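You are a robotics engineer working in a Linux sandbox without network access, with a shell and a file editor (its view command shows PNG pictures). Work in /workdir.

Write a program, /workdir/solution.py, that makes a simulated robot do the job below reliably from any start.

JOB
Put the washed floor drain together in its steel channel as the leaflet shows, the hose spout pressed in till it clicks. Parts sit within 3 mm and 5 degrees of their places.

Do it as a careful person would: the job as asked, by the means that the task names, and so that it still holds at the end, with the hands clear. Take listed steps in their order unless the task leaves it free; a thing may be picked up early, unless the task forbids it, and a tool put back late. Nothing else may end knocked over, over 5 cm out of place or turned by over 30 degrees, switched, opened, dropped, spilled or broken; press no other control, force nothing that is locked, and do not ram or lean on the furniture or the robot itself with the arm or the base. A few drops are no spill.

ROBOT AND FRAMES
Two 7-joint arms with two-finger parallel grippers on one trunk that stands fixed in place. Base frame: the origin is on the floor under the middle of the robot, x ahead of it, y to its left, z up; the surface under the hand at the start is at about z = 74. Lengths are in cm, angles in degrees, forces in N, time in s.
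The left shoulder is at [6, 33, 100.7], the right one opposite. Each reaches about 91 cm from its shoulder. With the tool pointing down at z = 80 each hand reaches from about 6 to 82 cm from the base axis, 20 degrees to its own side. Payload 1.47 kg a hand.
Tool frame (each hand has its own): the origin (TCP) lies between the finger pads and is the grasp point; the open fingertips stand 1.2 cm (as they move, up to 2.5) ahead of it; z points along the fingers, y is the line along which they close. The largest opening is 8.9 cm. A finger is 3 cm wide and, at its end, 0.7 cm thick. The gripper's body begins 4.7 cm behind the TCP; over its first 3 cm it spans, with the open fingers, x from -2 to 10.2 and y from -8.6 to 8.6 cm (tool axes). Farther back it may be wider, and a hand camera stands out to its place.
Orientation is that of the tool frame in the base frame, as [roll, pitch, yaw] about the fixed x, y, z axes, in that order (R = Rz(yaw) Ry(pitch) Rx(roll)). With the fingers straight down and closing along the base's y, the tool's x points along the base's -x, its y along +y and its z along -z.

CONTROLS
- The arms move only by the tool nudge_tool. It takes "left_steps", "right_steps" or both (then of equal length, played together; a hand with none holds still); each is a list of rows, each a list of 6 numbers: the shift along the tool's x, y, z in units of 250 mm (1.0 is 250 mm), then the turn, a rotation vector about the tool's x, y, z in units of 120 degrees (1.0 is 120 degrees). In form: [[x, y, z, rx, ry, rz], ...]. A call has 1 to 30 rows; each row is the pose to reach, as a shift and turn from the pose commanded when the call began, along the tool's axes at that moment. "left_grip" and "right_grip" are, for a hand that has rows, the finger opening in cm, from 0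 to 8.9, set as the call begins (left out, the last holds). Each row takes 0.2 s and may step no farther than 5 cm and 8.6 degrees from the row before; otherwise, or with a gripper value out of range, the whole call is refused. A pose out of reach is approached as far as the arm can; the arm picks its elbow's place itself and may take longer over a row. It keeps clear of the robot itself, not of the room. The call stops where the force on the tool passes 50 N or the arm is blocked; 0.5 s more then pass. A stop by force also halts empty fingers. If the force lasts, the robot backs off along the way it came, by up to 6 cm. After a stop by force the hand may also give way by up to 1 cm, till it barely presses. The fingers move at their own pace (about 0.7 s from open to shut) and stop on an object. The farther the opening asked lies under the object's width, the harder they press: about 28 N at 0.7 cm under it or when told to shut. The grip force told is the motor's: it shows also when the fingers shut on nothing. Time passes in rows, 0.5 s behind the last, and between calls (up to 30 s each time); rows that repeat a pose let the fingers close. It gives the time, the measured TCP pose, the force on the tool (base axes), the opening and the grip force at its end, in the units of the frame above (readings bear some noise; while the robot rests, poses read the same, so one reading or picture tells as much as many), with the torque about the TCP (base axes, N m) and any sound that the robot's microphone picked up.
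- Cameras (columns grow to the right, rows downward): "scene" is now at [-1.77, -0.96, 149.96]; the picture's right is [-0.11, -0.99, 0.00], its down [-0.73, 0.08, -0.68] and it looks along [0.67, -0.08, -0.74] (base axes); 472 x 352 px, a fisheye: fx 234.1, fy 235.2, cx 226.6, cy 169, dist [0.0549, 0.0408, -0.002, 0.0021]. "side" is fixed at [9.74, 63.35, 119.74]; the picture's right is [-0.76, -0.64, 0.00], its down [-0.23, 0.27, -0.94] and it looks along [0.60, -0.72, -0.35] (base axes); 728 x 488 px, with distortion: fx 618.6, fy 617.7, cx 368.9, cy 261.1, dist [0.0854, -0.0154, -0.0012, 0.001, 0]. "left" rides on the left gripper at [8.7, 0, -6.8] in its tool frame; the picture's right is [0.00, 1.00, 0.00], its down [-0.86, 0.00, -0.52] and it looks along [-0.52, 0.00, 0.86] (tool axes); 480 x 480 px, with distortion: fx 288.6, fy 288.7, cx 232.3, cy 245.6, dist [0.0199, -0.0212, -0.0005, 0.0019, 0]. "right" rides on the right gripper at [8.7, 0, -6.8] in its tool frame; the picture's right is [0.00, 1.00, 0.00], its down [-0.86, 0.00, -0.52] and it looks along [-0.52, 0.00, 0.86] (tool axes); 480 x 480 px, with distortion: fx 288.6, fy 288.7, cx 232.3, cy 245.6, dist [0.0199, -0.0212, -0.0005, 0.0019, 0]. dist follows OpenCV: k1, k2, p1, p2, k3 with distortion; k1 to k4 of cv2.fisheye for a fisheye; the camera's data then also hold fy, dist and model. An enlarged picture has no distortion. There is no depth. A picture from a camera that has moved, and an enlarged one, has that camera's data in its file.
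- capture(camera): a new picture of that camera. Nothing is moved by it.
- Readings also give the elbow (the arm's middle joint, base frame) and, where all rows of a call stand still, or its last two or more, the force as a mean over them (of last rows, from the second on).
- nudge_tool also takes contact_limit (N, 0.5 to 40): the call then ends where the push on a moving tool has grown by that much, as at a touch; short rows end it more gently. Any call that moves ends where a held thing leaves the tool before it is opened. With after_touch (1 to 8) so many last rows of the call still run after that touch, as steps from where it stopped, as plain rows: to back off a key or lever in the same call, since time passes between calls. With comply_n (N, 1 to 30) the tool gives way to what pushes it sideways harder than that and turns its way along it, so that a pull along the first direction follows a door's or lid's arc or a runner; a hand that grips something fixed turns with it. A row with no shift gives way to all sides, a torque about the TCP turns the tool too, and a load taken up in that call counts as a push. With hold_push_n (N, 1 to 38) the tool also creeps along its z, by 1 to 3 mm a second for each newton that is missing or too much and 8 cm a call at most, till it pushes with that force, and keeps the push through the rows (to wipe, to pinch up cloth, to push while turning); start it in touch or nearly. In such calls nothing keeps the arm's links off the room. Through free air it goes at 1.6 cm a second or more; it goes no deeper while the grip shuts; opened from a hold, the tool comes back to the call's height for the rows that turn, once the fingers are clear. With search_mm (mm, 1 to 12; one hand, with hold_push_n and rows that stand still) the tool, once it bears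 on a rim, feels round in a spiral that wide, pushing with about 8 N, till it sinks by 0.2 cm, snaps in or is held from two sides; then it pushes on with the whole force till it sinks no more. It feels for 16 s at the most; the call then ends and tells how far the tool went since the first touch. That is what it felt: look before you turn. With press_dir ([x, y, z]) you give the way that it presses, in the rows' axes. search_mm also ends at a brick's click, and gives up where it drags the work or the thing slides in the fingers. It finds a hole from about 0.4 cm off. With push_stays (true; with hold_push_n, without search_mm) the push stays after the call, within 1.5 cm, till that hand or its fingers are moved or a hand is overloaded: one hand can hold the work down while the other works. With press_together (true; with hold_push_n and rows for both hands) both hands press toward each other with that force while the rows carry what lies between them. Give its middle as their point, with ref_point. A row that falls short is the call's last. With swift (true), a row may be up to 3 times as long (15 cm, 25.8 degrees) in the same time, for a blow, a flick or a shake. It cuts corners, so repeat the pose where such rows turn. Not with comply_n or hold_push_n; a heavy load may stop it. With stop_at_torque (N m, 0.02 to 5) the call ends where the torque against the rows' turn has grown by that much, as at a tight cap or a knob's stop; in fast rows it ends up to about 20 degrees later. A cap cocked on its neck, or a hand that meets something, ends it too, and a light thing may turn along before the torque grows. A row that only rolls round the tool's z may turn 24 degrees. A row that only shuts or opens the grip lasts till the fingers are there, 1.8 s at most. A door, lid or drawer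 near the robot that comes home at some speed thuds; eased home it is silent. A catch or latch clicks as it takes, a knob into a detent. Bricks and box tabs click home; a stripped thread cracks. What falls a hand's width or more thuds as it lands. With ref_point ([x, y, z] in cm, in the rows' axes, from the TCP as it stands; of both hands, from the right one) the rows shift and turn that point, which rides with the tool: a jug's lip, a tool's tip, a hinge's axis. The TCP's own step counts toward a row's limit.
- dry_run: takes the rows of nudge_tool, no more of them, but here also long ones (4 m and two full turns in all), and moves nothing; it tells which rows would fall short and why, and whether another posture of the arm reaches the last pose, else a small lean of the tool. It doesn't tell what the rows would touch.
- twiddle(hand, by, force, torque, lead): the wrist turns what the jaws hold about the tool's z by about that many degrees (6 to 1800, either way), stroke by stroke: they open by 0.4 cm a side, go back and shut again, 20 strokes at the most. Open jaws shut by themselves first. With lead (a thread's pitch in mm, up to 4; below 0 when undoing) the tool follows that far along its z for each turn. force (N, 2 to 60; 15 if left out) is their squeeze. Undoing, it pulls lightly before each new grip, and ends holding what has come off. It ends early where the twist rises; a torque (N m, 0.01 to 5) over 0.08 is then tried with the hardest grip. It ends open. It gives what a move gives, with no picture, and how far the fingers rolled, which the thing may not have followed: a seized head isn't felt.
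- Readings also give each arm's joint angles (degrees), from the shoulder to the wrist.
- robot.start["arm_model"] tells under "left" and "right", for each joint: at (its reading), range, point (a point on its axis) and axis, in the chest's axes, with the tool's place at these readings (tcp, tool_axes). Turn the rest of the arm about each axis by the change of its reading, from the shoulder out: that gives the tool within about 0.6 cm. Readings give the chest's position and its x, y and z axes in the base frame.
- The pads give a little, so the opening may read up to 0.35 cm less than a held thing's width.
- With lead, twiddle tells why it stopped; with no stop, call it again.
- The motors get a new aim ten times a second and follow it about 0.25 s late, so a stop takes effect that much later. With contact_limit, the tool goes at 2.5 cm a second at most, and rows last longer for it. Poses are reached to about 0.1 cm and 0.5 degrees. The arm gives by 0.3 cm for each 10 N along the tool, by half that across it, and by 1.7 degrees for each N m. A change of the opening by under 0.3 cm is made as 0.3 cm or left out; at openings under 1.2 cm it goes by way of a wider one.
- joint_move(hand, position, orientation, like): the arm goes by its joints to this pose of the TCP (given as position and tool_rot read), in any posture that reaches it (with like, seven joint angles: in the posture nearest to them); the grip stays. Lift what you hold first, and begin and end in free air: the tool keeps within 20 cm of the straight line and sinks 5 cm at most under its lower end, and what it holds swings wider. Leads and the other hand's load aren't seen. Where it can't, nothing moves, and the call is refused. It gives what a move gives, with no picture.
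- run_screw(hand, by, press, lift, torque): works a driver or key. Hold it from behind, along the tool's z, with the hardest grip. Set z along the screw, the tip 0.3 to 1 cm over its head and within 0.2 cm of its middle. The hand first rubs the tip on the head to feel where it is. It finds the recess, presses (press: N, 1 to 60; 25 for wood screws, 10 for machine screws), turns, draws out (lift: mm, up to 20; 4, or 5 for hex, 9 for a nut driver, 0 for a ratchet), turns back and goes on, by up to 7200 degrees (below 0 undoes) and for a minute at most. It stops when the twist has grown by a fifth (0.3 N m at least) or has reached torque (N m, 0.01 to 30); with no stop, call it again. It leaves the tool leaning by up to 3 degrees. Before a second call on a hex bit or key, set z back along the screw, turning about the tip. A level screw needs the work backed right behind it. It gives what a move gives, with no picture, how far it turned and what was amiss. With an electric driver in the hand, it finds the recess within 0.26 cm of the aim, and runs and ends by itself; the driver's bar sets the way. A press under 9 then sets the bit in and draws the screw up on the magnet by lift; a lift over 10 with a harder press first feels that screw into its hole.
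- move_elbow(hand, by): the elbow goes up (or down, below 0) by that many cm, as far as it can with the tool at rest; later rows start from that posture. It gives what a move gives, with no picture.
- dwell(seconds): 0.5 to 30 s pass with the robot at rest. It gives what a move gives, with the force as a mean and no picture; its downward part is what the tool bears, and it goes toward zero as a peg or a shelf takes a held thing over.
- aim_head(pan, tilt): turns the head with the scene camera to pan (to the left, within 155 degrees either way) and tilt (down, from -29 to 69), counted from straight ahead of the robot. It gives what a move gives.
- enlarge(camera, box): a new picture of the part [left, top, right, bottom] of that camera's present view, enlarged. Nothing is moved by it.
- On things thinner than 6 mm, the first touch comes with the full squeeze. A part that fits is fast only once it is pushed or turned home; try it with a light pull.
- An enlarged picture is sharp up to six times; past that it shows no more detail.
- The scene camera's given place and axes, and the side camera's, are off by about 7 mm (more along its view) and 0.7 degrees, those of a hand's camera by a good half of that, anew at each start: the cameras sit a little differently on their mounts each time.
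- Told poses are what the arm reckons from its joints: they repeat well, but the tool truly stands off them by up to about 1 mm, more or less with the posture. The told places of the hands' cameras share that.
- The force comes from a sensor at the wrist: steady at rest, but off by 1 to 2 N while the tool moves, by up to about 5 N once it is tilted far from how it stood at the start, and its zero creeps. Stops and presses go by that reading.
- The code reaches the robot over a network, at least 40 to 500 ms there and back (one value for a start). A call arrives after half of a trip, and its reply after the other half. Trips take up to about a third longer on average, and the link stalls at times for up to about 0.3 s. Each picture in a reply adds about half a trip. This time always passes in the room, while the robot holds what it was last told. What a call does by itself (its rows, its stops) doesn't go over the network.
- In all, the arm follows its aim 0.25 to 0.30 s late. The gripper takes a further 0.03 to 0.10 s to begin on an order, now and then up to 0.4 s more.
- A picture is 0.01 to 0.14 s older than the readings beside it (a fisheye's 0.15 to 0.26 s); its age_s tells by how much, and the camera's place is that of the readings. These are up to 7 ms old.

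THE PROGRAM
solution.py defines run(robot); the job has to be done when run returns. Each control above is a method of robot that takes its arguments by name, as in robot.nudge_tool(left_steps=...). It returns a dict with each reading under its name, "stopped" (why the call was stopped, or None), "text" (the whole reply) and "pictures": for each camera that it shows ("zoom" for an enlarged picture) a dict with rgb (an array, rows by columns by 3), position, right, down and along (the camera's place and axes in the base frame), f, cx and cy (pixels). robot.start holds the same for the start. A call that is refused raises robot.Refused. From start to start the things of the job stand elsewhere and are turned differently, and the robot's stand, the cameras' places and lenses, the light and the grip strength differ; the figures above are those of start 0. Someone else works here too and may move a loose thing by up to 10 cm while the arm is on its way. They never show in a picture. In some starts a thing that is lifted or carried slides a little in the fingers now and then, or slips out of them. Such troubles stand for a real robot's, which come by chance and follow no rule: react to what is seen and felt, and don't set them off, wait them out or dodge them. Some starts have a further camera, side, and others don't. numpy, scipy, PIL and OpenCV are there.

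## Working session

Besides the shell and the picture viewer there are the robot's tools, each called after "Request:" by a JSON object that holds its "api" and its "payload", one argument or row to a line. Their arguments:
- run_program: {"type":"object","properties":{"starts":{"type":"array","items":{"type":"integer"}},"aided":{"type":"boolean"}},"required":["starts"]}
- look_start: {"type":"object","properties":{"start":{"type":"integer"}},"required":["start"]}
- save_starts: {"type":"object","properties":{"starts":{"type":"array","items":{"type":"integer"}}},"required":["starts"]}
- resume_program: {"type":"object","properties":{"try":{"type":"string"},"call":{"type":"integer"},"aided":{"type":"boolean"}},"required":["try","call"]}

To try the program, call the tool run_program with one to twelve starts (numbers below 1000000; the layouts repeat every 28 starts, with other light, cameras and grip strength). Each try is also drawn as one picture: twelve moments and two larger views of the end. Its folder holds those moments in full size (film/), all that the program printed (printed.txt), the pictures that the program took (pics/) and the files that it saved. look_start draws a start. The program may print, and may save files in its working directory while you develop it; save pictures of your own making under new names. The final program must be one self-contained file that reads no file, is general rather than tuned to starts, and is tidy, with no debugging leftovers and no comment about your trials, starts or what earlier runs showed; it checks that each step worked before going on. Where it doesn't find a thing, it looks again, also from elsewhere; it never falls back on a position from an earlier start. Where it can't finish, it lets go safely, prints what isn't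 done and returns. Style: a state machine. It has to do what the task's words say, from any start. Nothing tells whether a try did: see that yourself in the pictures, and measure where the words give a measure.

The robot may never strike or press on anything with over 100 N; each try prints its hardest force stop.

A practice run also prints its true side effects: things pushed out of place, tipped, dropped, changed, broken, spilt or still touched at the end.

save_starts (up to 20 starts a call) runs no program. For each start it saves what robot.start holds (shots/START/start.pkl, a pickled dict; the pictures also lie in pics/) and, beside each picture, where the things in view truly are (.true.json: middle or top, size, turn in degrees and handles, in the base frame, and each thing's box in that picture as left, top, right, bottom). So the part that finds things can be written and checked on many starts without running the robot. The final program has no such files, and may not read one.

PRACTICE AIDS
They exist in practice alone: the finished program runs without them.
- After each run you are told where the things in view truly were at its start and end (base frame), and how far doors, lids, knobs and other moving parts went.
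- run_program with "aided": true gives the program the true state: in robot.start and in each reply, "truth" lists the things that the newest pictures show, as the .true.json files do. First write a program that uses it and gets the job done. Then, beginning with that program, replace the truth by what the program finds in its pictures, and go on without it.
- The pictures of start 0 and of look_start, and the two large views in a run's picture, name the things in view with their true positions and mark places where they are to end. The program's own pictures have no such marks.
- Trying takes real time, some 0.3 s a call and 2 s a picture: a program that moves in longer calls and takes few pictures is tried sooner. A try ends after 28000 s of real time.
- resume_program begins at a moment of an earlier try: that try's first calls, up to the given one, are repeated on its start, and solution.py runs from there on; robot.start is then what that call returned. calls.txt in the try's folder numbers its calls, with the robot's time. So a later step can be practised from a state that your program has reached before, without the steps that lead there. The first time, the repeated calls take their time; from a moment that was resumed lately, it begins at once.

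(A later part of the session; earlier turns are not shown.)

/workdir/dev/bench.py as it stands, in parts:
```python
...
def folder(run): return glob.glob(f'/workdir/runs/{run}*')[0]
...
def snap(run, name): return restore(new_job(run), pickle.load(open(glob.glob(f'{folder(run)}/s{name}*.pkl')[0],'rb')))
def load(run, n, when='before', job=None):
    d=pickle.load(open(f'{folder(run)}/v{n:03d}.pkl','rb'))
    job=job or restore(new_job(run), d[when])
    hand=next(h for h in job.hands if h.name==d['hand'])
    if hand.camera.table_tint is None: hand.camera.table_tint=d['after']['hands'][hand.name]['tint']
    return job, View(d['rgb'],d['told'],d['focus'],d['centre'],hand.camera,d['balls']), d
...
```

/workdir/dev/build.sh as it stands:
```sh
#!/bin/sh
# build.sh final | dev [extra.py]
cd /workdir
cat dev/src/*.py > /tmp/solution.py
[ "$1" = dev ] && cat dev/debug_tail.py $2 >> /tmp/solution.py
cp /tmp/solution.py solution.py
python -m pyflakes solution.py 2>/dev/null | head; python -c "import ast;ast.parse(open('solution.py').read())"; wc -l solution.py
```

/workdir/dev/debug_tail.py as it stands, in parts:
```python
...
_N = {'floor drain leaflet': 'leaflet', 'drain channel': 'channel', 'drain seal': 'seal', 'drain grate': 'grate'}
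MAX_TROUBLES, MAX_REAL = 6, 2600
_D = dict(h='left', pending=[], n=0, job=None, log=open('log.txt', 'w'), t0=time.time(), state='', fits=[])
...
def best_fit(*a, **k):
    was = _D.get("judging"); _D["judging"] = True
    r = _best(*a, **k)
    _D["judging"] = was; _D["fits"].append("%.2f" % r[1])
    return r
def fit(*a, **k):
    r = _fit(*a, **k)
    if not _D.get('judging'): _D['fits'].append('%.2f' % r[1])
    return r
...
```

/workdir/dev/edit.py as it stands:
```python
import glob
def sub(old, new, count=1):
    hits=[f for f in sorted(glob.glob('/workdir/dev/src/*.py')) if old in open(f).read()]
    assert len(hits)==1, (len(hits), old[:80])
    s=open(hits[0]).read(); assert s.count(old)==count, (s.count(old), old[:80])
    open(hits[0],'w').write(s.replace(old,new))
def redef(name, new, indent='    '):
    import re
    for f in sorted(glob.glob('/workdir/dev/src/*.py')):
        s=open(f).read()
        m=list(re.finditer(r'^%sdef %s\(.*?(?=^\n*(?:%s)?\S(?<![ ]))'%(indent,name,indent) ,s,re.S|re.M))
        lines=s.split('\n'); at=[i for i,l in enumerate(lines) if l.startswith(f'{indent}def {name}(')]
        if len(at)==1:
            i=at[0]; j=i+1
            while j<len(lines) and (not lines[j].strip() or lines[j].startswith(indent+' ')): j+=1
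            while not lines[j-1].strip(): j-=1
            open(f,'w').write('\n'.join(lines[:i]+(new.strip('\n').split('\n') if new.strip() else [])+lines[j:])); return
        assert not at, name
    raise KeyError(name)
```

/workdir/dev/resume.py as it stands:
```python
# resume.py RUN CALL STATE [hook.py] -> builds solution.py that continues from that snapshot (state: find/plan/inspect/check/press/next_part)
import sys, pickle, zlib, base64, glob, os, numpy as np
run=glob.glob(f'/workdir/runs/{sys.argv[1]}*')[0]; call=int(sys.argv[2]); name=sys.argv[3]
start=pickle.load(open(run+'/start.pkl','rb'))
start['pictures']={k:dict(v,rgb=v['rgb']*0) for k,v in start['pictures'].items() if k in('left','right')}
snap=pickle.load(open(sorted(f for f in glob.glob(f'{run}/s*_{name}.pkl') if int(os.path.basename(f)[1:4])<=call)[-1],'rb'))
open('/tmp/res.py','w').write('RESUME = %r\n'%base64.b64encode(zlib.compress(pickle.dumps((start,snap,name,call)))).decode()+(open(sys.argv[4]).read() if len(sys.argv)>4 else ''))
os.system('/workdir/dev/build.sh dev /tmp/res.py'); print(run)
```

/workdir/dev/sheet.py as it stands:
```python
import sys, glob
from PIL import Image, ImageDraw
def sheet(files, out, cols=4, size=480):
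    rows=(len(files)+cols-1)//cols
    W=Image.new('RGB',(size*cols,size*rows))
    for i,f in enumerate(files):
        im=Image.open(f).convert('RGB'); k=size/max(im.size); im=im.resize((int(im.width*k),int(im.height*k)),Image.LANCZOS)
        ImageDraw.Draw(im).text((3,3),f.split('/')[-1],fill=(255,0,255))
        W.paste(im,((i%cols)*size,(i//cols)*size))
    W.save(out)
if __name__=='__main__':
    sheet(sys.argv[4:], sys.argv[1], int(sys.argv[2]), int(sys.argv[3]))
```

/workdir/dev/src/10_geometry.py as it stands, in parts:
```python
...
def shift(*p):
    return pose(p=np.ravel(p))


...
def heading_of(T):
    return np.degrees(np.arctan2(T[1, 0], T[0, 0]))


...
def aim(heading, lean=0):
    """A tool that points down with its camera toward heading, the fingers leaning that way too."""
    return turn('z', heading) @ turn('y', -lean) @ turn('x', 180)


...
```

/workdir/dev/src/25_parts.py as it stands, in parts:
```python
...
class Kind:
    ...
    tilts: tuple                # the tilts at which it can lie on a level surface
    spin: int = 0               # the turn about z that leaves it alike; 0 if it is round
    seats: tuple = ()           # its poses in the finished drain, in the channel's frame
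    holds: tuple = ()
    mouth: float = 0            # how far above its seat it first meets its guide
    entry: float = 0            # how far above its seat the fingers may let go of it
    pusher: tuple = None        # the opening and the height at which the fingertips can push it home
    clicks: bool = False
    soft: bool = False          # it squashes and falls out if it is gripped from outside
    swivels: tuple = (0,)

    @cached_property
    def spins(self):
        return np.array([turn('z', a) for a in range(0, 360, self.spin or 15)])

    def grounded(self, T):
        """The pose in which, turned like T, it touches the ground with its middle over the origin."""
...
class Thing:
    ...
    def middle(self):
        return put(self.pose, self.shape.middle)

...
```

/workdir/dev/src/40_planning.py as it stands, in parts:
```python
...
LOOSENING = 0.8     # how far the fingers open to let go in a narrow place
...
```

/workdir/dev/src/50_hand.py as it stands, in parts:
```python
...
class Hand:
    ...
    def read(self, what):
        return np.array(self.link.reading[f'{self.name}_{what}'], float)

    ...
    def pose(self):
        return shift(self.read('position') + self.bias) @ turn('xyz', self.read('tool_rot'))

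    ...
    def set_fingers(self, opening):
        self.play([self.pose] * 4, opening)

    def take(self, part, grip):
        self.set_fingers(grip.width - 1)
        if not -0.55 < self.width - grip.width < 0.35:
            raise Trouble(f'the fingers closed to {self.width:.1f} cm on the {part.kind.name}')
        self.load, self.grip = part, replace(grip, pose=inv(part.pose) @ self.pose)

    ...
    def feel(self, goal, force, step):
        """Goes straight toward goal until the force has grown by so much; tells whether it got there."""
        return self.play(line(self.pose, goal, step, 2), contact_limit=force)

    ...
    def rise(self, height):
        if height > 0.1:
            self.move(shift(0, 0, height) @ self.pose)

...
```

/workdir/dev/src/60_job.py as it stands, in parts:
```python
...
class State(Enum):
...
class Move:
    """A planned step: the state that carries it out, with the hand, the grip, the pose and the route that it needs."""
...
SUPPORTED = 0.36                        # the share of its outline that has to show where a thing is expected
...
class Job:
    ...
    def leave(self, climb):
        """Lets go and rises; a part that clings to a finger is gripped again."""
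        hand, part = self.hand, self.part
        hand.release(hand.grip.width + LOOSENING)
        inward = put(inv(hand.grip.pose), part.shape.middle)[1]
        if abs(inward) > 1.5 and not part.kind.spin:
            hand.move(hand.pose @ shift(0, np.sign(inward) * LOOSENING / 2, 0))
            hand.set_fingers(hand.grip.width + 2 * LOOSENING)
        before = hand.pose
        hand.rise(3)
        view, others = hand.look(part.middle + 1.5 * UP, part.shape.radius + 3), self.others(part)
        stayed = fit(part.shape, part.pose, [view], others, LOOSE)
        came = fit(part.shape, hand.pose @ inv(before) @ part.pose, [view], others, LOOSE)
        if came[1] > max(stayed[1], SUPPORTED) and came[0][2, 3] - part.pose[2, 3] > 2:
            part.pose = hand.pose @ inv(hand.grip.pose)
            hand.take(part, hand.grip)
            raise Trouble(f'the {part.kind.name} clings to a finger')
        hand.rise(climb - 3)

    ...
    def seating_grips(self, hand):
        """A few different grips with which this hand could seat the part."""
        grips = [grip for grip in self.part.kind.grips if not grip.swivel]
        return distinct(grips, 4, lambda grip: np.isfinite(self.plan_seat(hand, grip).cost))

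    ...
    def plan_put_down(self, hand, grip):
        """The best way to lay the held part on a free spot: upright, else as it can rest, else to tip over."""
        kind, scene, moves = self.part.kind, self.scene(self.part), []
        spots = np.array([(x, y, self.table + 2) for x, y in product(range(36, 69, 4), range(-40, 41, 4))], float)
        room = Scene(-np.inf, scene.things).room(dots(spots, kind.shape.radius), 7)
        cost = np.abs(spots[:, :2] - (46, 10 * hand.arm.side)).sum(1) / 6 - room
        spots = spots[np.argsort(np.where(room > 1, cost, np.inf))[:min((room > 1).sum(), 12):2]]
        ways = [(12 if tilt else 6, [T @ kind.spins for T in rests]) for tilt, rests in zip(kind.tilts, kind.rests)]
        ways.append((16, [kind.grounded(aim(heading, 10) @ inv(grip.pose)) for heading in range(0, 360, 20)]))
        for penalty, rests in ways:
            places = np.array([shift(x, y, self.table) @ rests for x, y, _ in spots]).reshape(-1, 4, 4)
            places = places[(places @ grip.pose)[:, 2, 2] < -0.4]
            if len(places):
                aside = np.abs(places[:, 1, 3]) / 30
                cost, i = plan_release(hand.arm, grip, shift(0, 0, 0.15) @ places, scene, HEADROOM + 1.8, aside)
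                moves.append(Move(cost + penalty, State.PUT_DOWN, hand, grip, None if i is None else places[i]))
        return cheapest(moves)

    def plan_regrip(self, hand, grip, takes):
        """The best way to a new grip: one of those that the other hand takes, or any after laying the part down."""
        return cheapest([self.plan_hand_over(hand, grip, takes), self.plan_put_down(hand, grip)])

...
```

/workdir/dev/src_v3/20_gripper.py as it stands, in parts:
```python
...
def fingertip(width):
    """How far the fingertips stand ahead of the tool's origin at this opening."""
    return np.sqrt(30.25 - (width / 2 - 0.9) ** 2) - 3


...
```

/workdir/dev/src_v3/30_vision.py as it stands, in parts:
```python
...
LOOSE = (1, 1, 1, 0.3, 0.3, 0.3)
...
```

View /tmp/s.png

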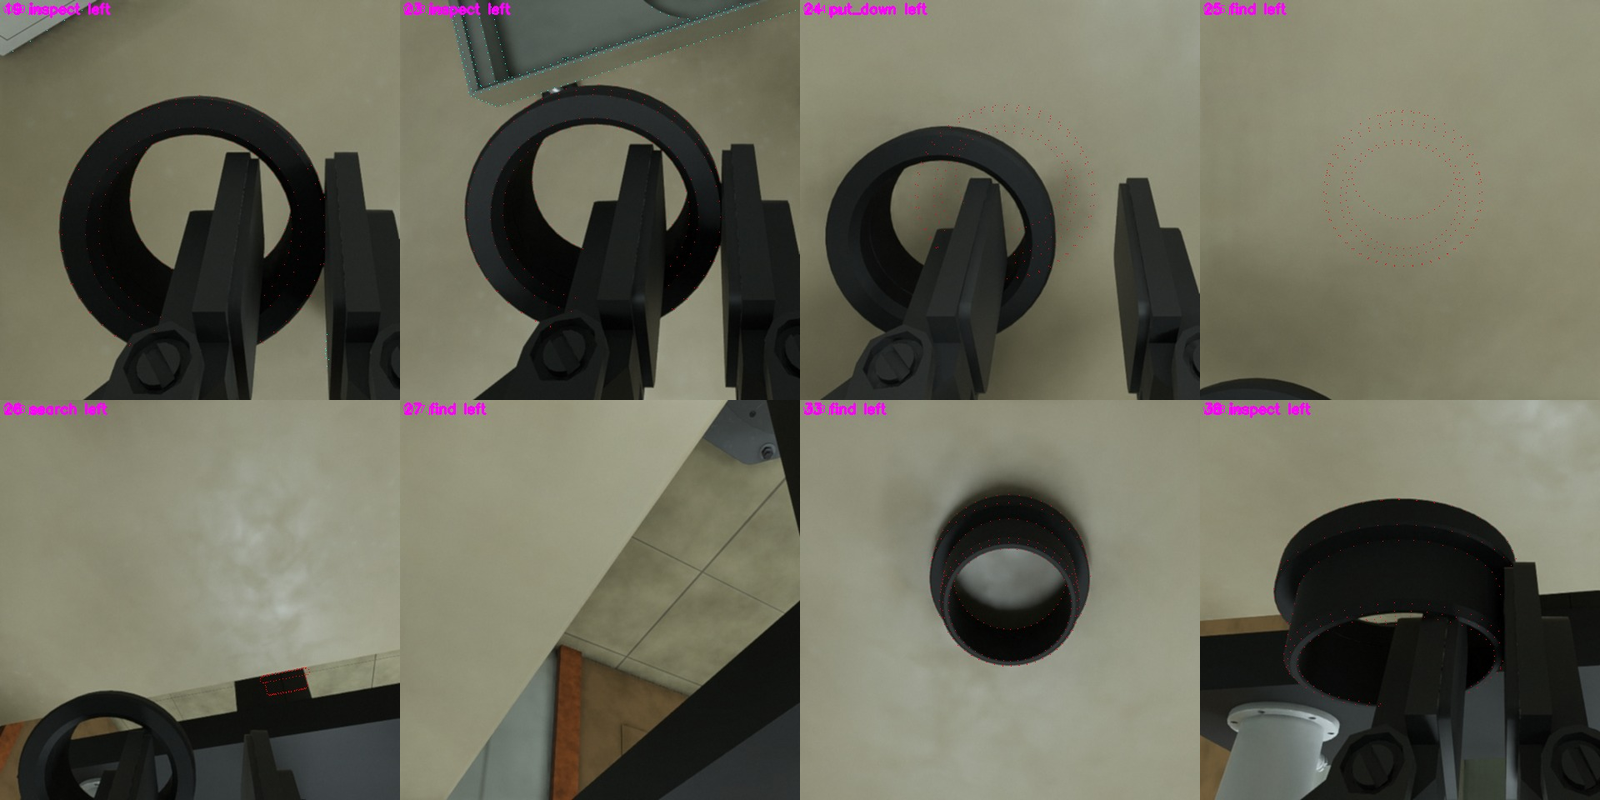

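```bash
cd /workdir && cat > /tmp/e.py <<'EOF'
exec(open('/workdir/dev/edit.py').read())
sub("""        before = hand.pose
        hand.rise(3)""","""        hand.rise(3)""")
sub("""        came = fit(part.shape, hand.pose @ inv(before) @ part.pose, [view], others, LOOSE)
""","""        hanging = [hand.pose @ shift(0, y, 0) @ inv(hand.grip.pose) for y in (0, -LOOSENING, LOOSENING)]
        came = best_fit(part.shape, hanging, [view], others, LOOSE)
""")
sub("""            part.pose = hand.pose @ inv(hand.grip.pose)
            hand.take(part, hand.grip)""","""            part.pose = hanging[0]
            hand.take(part, hand.grip)""")
sub("""                moves.append(Move(cost + penalty, State.PUT_DOWN, hand, grip, None if i is None else places[i]))
""","""                cost += penalty + 6 * kind.soft
                moves.append(Move(cost, State.PUT_DOWN, hand, grip, None if i is None else places[i]))
""")
sub("    soft: bool = False          # it squashes and falls out if it is gripped from outside","    soft: bool = False          # it squashes in a grip from outside, and may cling to a finger on the table")
EOF
python /tmp/e.py; cat > /tmp/t.py <<'EOF'
exec(open('/workdir/dev/bench.py').read())
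import re
# the cling check on all release pictures of some runs
for run in ('039_start19','039_start22','029_start33','029_start34','029_start35','029_start36','031_start59'):
    for f in sorted(glob.glob(folder(run)+'/v*.pkl')):
        d=pickle.load(open(f,'rb'))
        if d['state'] in('put_down','seat') and not any(h['load'] for h in d['before']['hands'].values()):
            job,view,d=load(run,int(f[-7:-4])); part=job.part; hand=next(h for h in job.hands if h.name==d['hand'])
            if hand.grip is None or norm(hand.pose[:3,3]-part.middle)>10: continue
            others=job.others(part)
            stayed=fit(part.shape,part.pose,[view],others,LOOSE)
            hanging=[hand.pose@shift(0,y,0)@inv(hand.grip.pose) for y in (0,-LOOSENING,LOOSENING)]
            came=best_fit(part.shape,hanging,[view],others,LOOSE)
            print(run,f[-8:-4],d['state'],part.kind.name,'%.2f %.2f dz %.1f'%(stayed[1],came[1],came[0][2,3]-part.pose[2,3]),'CLING' if came[1] > max(stayed[1], SUPPORTED) and came[0][2, 3] - part.pose[2, 3] > 2 else '')
j=snap('039_start19','104_inspect'); h=j.hand; m=j.plan_regrip(h,h.grip,j.seating_grips(h.other)); print(m.state,m.cost)
EOF
python /tmp/t.py
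```

```text
039_start19 v024 put_down seal 0.03 0.61 dz 3.0 CLING
039_start19 v056 seat seal 0.62 0.19 dz 2.4 
039_start19 v074 seat odour trap 0.65 0.26 dz 2.5 
039_start19 v086 seat dip tube 0.59 0.23 dz 3.2 
039_start19 v098 seat hair basket 0.54 0.18 dz 3.3 
039_start19 v110 seat hair comb 0.65 0.31 dz 1.5 
039_start19 v122 seat hair comb 0.67 0.29 dz 1.9 
039_start19 v153 seat grate 0.59 0.35 dz 1.6 
039_start19 v162 put_down hose spout 0.61 0.16 dz 3.3 
039_start19 v177 seat hose spout 0.64 0.21 dz 3.0 
039_start22 v030 seat seal 0.63 0.15 dz 2.5 
039_start22 v048 seat odour trap 0.68 0.16 dz 3.4 
039_start22 v060 seat dip tube 0.63 0.12 dz 2.5 
039_start22 v072 seat hair basket 0.54 0.17 dz 2.4 
039_start22 v086 seat hair comb 0.70 0.31 dz 3.2 
039_start22 v098 seat hair comb 0.59 0.33 dz 1.9 
039_start22 v113 seat grate 0.65 0.33 dz 1.4 
039_start22 v130 seat hose spout 0.62 0.18 dz 2.6 
029_start33 v021 seat seal 0.64 0.18 dz 2.4 
029_start33 v036 seat odour trap 0.73 0.17 dz 2.9 
029_start33 v048 seat dip tube 0.66 0.15 dz 3.5 
029_start33 v057 put_down hair basket 0.25 0.24 dz 1.7 
029_start33 v067 seat hair basket 0.59 0.14 dz 3.0 
029_start33 v081 seat hair comb 0.62 0.28 dz 2.2 
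029_start33 v093 seat hair comb 0.67 0.31 dz 1.8 
029_start33 v108 seat grate 0.65 0.38 dz 1.5 
029_start33 v125 seat hose spout 0.66 0.19 dz 2.4 
029_start34 v023 seat seal 0.57 0.20 dz 2.8 
029_start34 v038 seat odour trap 0.67 0.16 dz 3.6 
029_start34 v050 seat dip tube 0.32 0.15 dz 3.4 
029_start34 v069 seat hair basket 0.56 0.21 dz 2.0 
029_start34 v089 seat hair comb 0.64 0.38 dz 2.7 
029_start34 v103 seat hair comb 0.62 0.25 dz 2.4 
029_start34 v118 seat grate 0.62 0.33 dz 1.0 
029_start34 v144 seat hose spout 0.63 0.20 dz 2.7 
029_start35 v031 seat seal 0.68 0.18 dz 2.6 
029_start35 v046 seat odour trap 0.74 0.18 dz 3.0 
029_start35 v058 seat dip tube 0.35 0.15 dz 3.1 
029_start35 v074 put_down hair basket 0.60 0.15 dz 2.4 
029_start35 v081 put_down hair basket 0.58 0.21 dz 0.9 
029_start35 v088 put_down hair basket 0.61 0.17 dz 2.7 
029_start35 v103 put_down hair basket 0.13 0.13 dz 2.7 
029_start35 v113 seat hair basket 0.61 0.15 dz 3.0 
029_start35 v125 seat hair comb 0.66 0.28 dz 2.5 
029_start35 v137 seat hair comb 0.66 0.30 dz 1.3 
029_start35 v152 seat grate 0.63 0.33 dz 1.5 
029_start35 v169 seat hose spout 0.67 0.16 dz 4.1 
029_start36 v018 put_down seal 0.67 0.19 dz 1.6 
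029_start36 v028 seat seal 0.64 0.15 dz 3.0 
029_start36 v043 seat odour trap 0.65 0.14 dz 3.0 
029_start36 v055 seat dip tube 0.61 0.20 dz 3.1 
029_start36 v064 put_down hair basket 0.56 0.19 dz 1.0 
029_start36 v074 seat hair basket 0.58 0.16 dz 1.9 
029_start36 v086 seat hair comb 0.74 0.29 dz 2.7 
029_start36 v095 put_down hair comb 0.66 0.27 dz 2.2 
029_start36 v105 seat hair comb 0.65 0.44 dz 2.5 
029_start36 v120 seat grate 0.61 0.36 dz 1.1 
029_start36 v137 seat hose spout 0.65 0.12 dz 3.0 
031_start59 v023 seat seal 0.59 0.22 dz 2.8 
031_start59 v041 seat odour trap 0.68 0.18 dz 2.8 
031_start59 v063 seat dip tube 0.16 0.26 dz 3.6 
031_start59 v085 seat hair basket 0.55 0.13 dz 3.4 
031_start59 v111 seat hair comb 0.67 0.27 dz 1.9 
031_start59 v140 seat hair comb 0.64 0.54 dz 2.3 
031_start59 v166 seat grate 0.57 0.26 dz 2.6 
State.PUT_DOWN 12.600275788470523
```

```bash
cd /workdir && cat > /tmp/e.py <<'EOF'
exec(open('/workdir/dev/edit.py').read())
sub("""                cost += penalty + 6 * kind.soft
                moves.append(Move(cost, State.PUT_DOWN, hand, grip, None if i is None else places[i]))
""","""                moves.append(Move(cost + penalty, State.PUT_DOWN, hand, grip, None if i is None else places[i]))
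""")
sub("    soft: bool = False          # it squashes in a grip from outside, and may cling to a finger on the table","    soft: bool = False          # it squashes and falls out if it is gripped from outside")
sub("""            hand.set_fingers(hand.grip.width + 2 * LOOSENING)
""","""            hand.set_fingers(hand.grip.width + 2 * LOOSENING)
            if part.middle[2] < self.table + 3:     # a leaning finger stays wedged in the bore till it is set upright
                tips = hand.pose @ shift(0, 0, fingertip(hand.width))
                hand.feel(shift(tips[:3, 3]) @ aim(heading_of(tips)) @ inv(tips) @ hand.pose, 8, 0.3)
""")
EOF
python /tmp/e.py; cat > /tmp/hook.py <<'EOF'
def HOOK(job, state):
    for _ in range(3):
        try:
            state = getattr(job, state.name.lower())()
        except Trouble as t:
            print(state, t); state = State.RECOVER
EOF
python dev/resume.py 039_start19 104 inspect /tmp/hook.py
```

```text
2251 solution.py
/workdir/runs/039_start19
```

Request:
{"api": "resume_program", "payload": {
  "try": "039_start19",
  "call": 104
}}

```text
start 19: the program ran to its end; ended at 285 s after 18 calls; force stops 0; side effects: none; picture: runs/040_start19/film.png
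truly, at the start (base frame, cm): drain channel middle [66.5, -10.3, 79.3], turned 122.0 degrees; drain seal middle [89.0, 8.9, 75.2], turned -95.0 degrees; odour trap middle [53.1, 34.4, 76.7], turned -66.0 degrees; dip tube middle [73.0, 10.1, 76.4], turned -79.0 degrees; hair basket middle [70.4, 23.2, 75.4], turned 112.0 degrees; hair comb middle [67.1, -32.5, 75.1], turned 71.0 degrees; hair comb middle [59.2, -48.0, 75.1], turned 32.0 degrees; drain grate middle [90.2, -44.2, 75.0], turned -151.0 degrees; hose spout middle [69.5, -44.7, 75.8], turned -34.0 degrees
truly, at the end (base frame, cm): drain channel middle [69.7, -18.6, 79.3], turned 124.0 degrees; drain seal middle [44.9, 3.6, 75.2], turned -173.0 degrees; odour trap middle [53.1, 34.4, 76.7], turned -66.0 degrees; dip tube middle [73.0, 10.1, 76.4], turned -79.0 degrees; hair basket middle [70.4, 23.2, 75.4], turned 112.0 degrees; hair comb middle [67.1, -32.5, 75.1], turned 71.0 degrees; hair comb middle [59.2, -48.0, 75.1], turned 32.0 degrees; drain grate middle [90.2, -44.2, 75.0], turned -151.0 degrees; hose spout middle [69.5, -44.7, 75.8], turned -34.0 degrees
real 222 s, calls 122, pictures 4
```

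```bash
cd /workdir/runs/040_start19 && cut -c1-200 log.txt; python /workdir/dev/sheet.py /tmp/s.png 4 400 v*.jpg
```

```text
INSPECT seal real 177 call 104
  -> PUT_DOWN left cost 6.51 grip [ 1.64 -1.5   3.92] lean 24 w 1.4
    v0 0.65 
PUT_DOWN seal real 180 call 105
  c106 nudge l n12 t252 [ 54.77 -10.44  94.69] F [-0.6 -0.1 -0.1] w 1.44 23.6 q [ 53  34  -8  76 -13  65  25] 
  c107 nudge l n12 t256 [49.41 -0.88 92.04] F [-0.3 -0.1 -0.1] w 1.39 23.8 q [ 33  17   2 103   8  59 -41] 
  c108 nudge l n11 t258 [42.38  5.63 90.64] F [-0.4 -0.2 -0.2] w 1.39 23.5 q [  22    2    6  127   29   55 -102] 
  c109 nudge l n24 L5 t264 [42.34  5.43 78.9 ] F [-0.2  0.1 -0.1] w 1.39 23.8 q [  22   16    8  130   36   39 -112] 
  c110 nudge l n8 L4 t266 [42.26  5.51 77.91] F [-0.8  0.1  0.4] w 1.39 23.1 q [  21   18    8  131   38   37 -113] row 8 (left hand): TOUCH; the commanded pose now lies on the row's line, as far alon
  c111 nudge l n4 t268 [42.27  5.5  77.93] F [-0.5  0.   0.4] w 2.23 0.1 q [  21   18    8  131   38   37 -113] 
  c112 nudge l n2 t269 [42.71  5.4  77.94] F [-0.3  0.1  0.2] w 2.23 0.2 q [  21   18    8  130   37   37 -113] 
  c113 nudge l n4 t271 [42.72  5.32 77.92] F [-0.4  0.  -0.2] w 3.05 0.1 q [  21   18    8  130   37   37 -113] 
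  c114 nudge l n13 L8 t274 [42.26  4.53 78.08] F [-0.1 -0.5  0.2] w 3.05 0.0 q [ 41  17  -3 130   1  33 -73] 
  c115 nudge l n3 t275 [42.24  4.44 81.06] F [-0.4  0.   0.1] w 3.05 0.1 q [ 41  13  -3 130   1  38 -73] 
    v1 0.15 0.15 
  c117 nudge l n6 t278 [42.25  4.45 90.94] F [-0.3 -0.2 -0.1] w 3.05 0.0 q [ 40   2  -2 124   0  54 -72] 
FIND seal real 215 call 117
  c118 nudge l n4 t279 [43.73  3.82 90.47] F [-0.3  0.1  0. ] w 3.05 0.1 q [ 44   8   0 118 -16  59 -67] 
    v2 0.63 0.21 0.18 J2.63 J1.68 J1.92 
  c120 nudge l n9 t282 [44.6   4.15 90.29] F [-0.3 -0.4  0.2] w 3.05 0.2 q [ 42  13  -4 110  -5  66 -23] 
  c121 nudge l n9 t285 [45.19  3.66 90.55] F [-0.4 -0.1  0.1] w 3.05 0.1 q [ 44  19 -11 102   8  75  15] 
    v3 0.63 0.29 0.15 J2.56 J1.91 J1.00 
```

View /tmp/s.png

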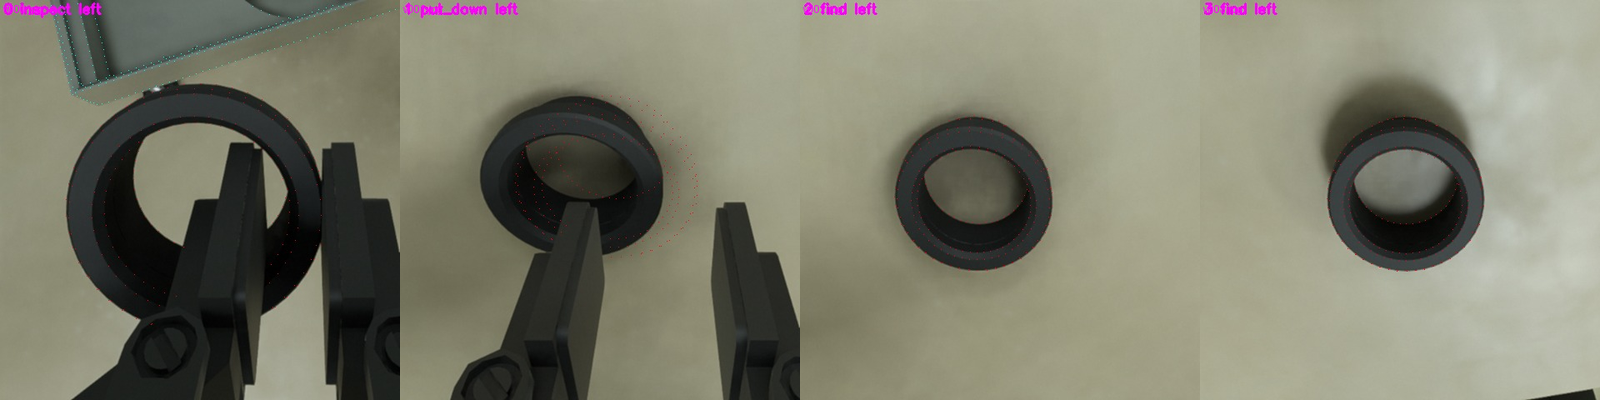

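```bash
cd /workdir && sed -i 's/MAX_TROUBLES, MAX_REAL = 6, 2600/MAX_TROUBLES, MAX_REAL = 10, 4200/' dev/debug_tail.py && dev/build.sh dev
```

```text
2244 solution.py
```

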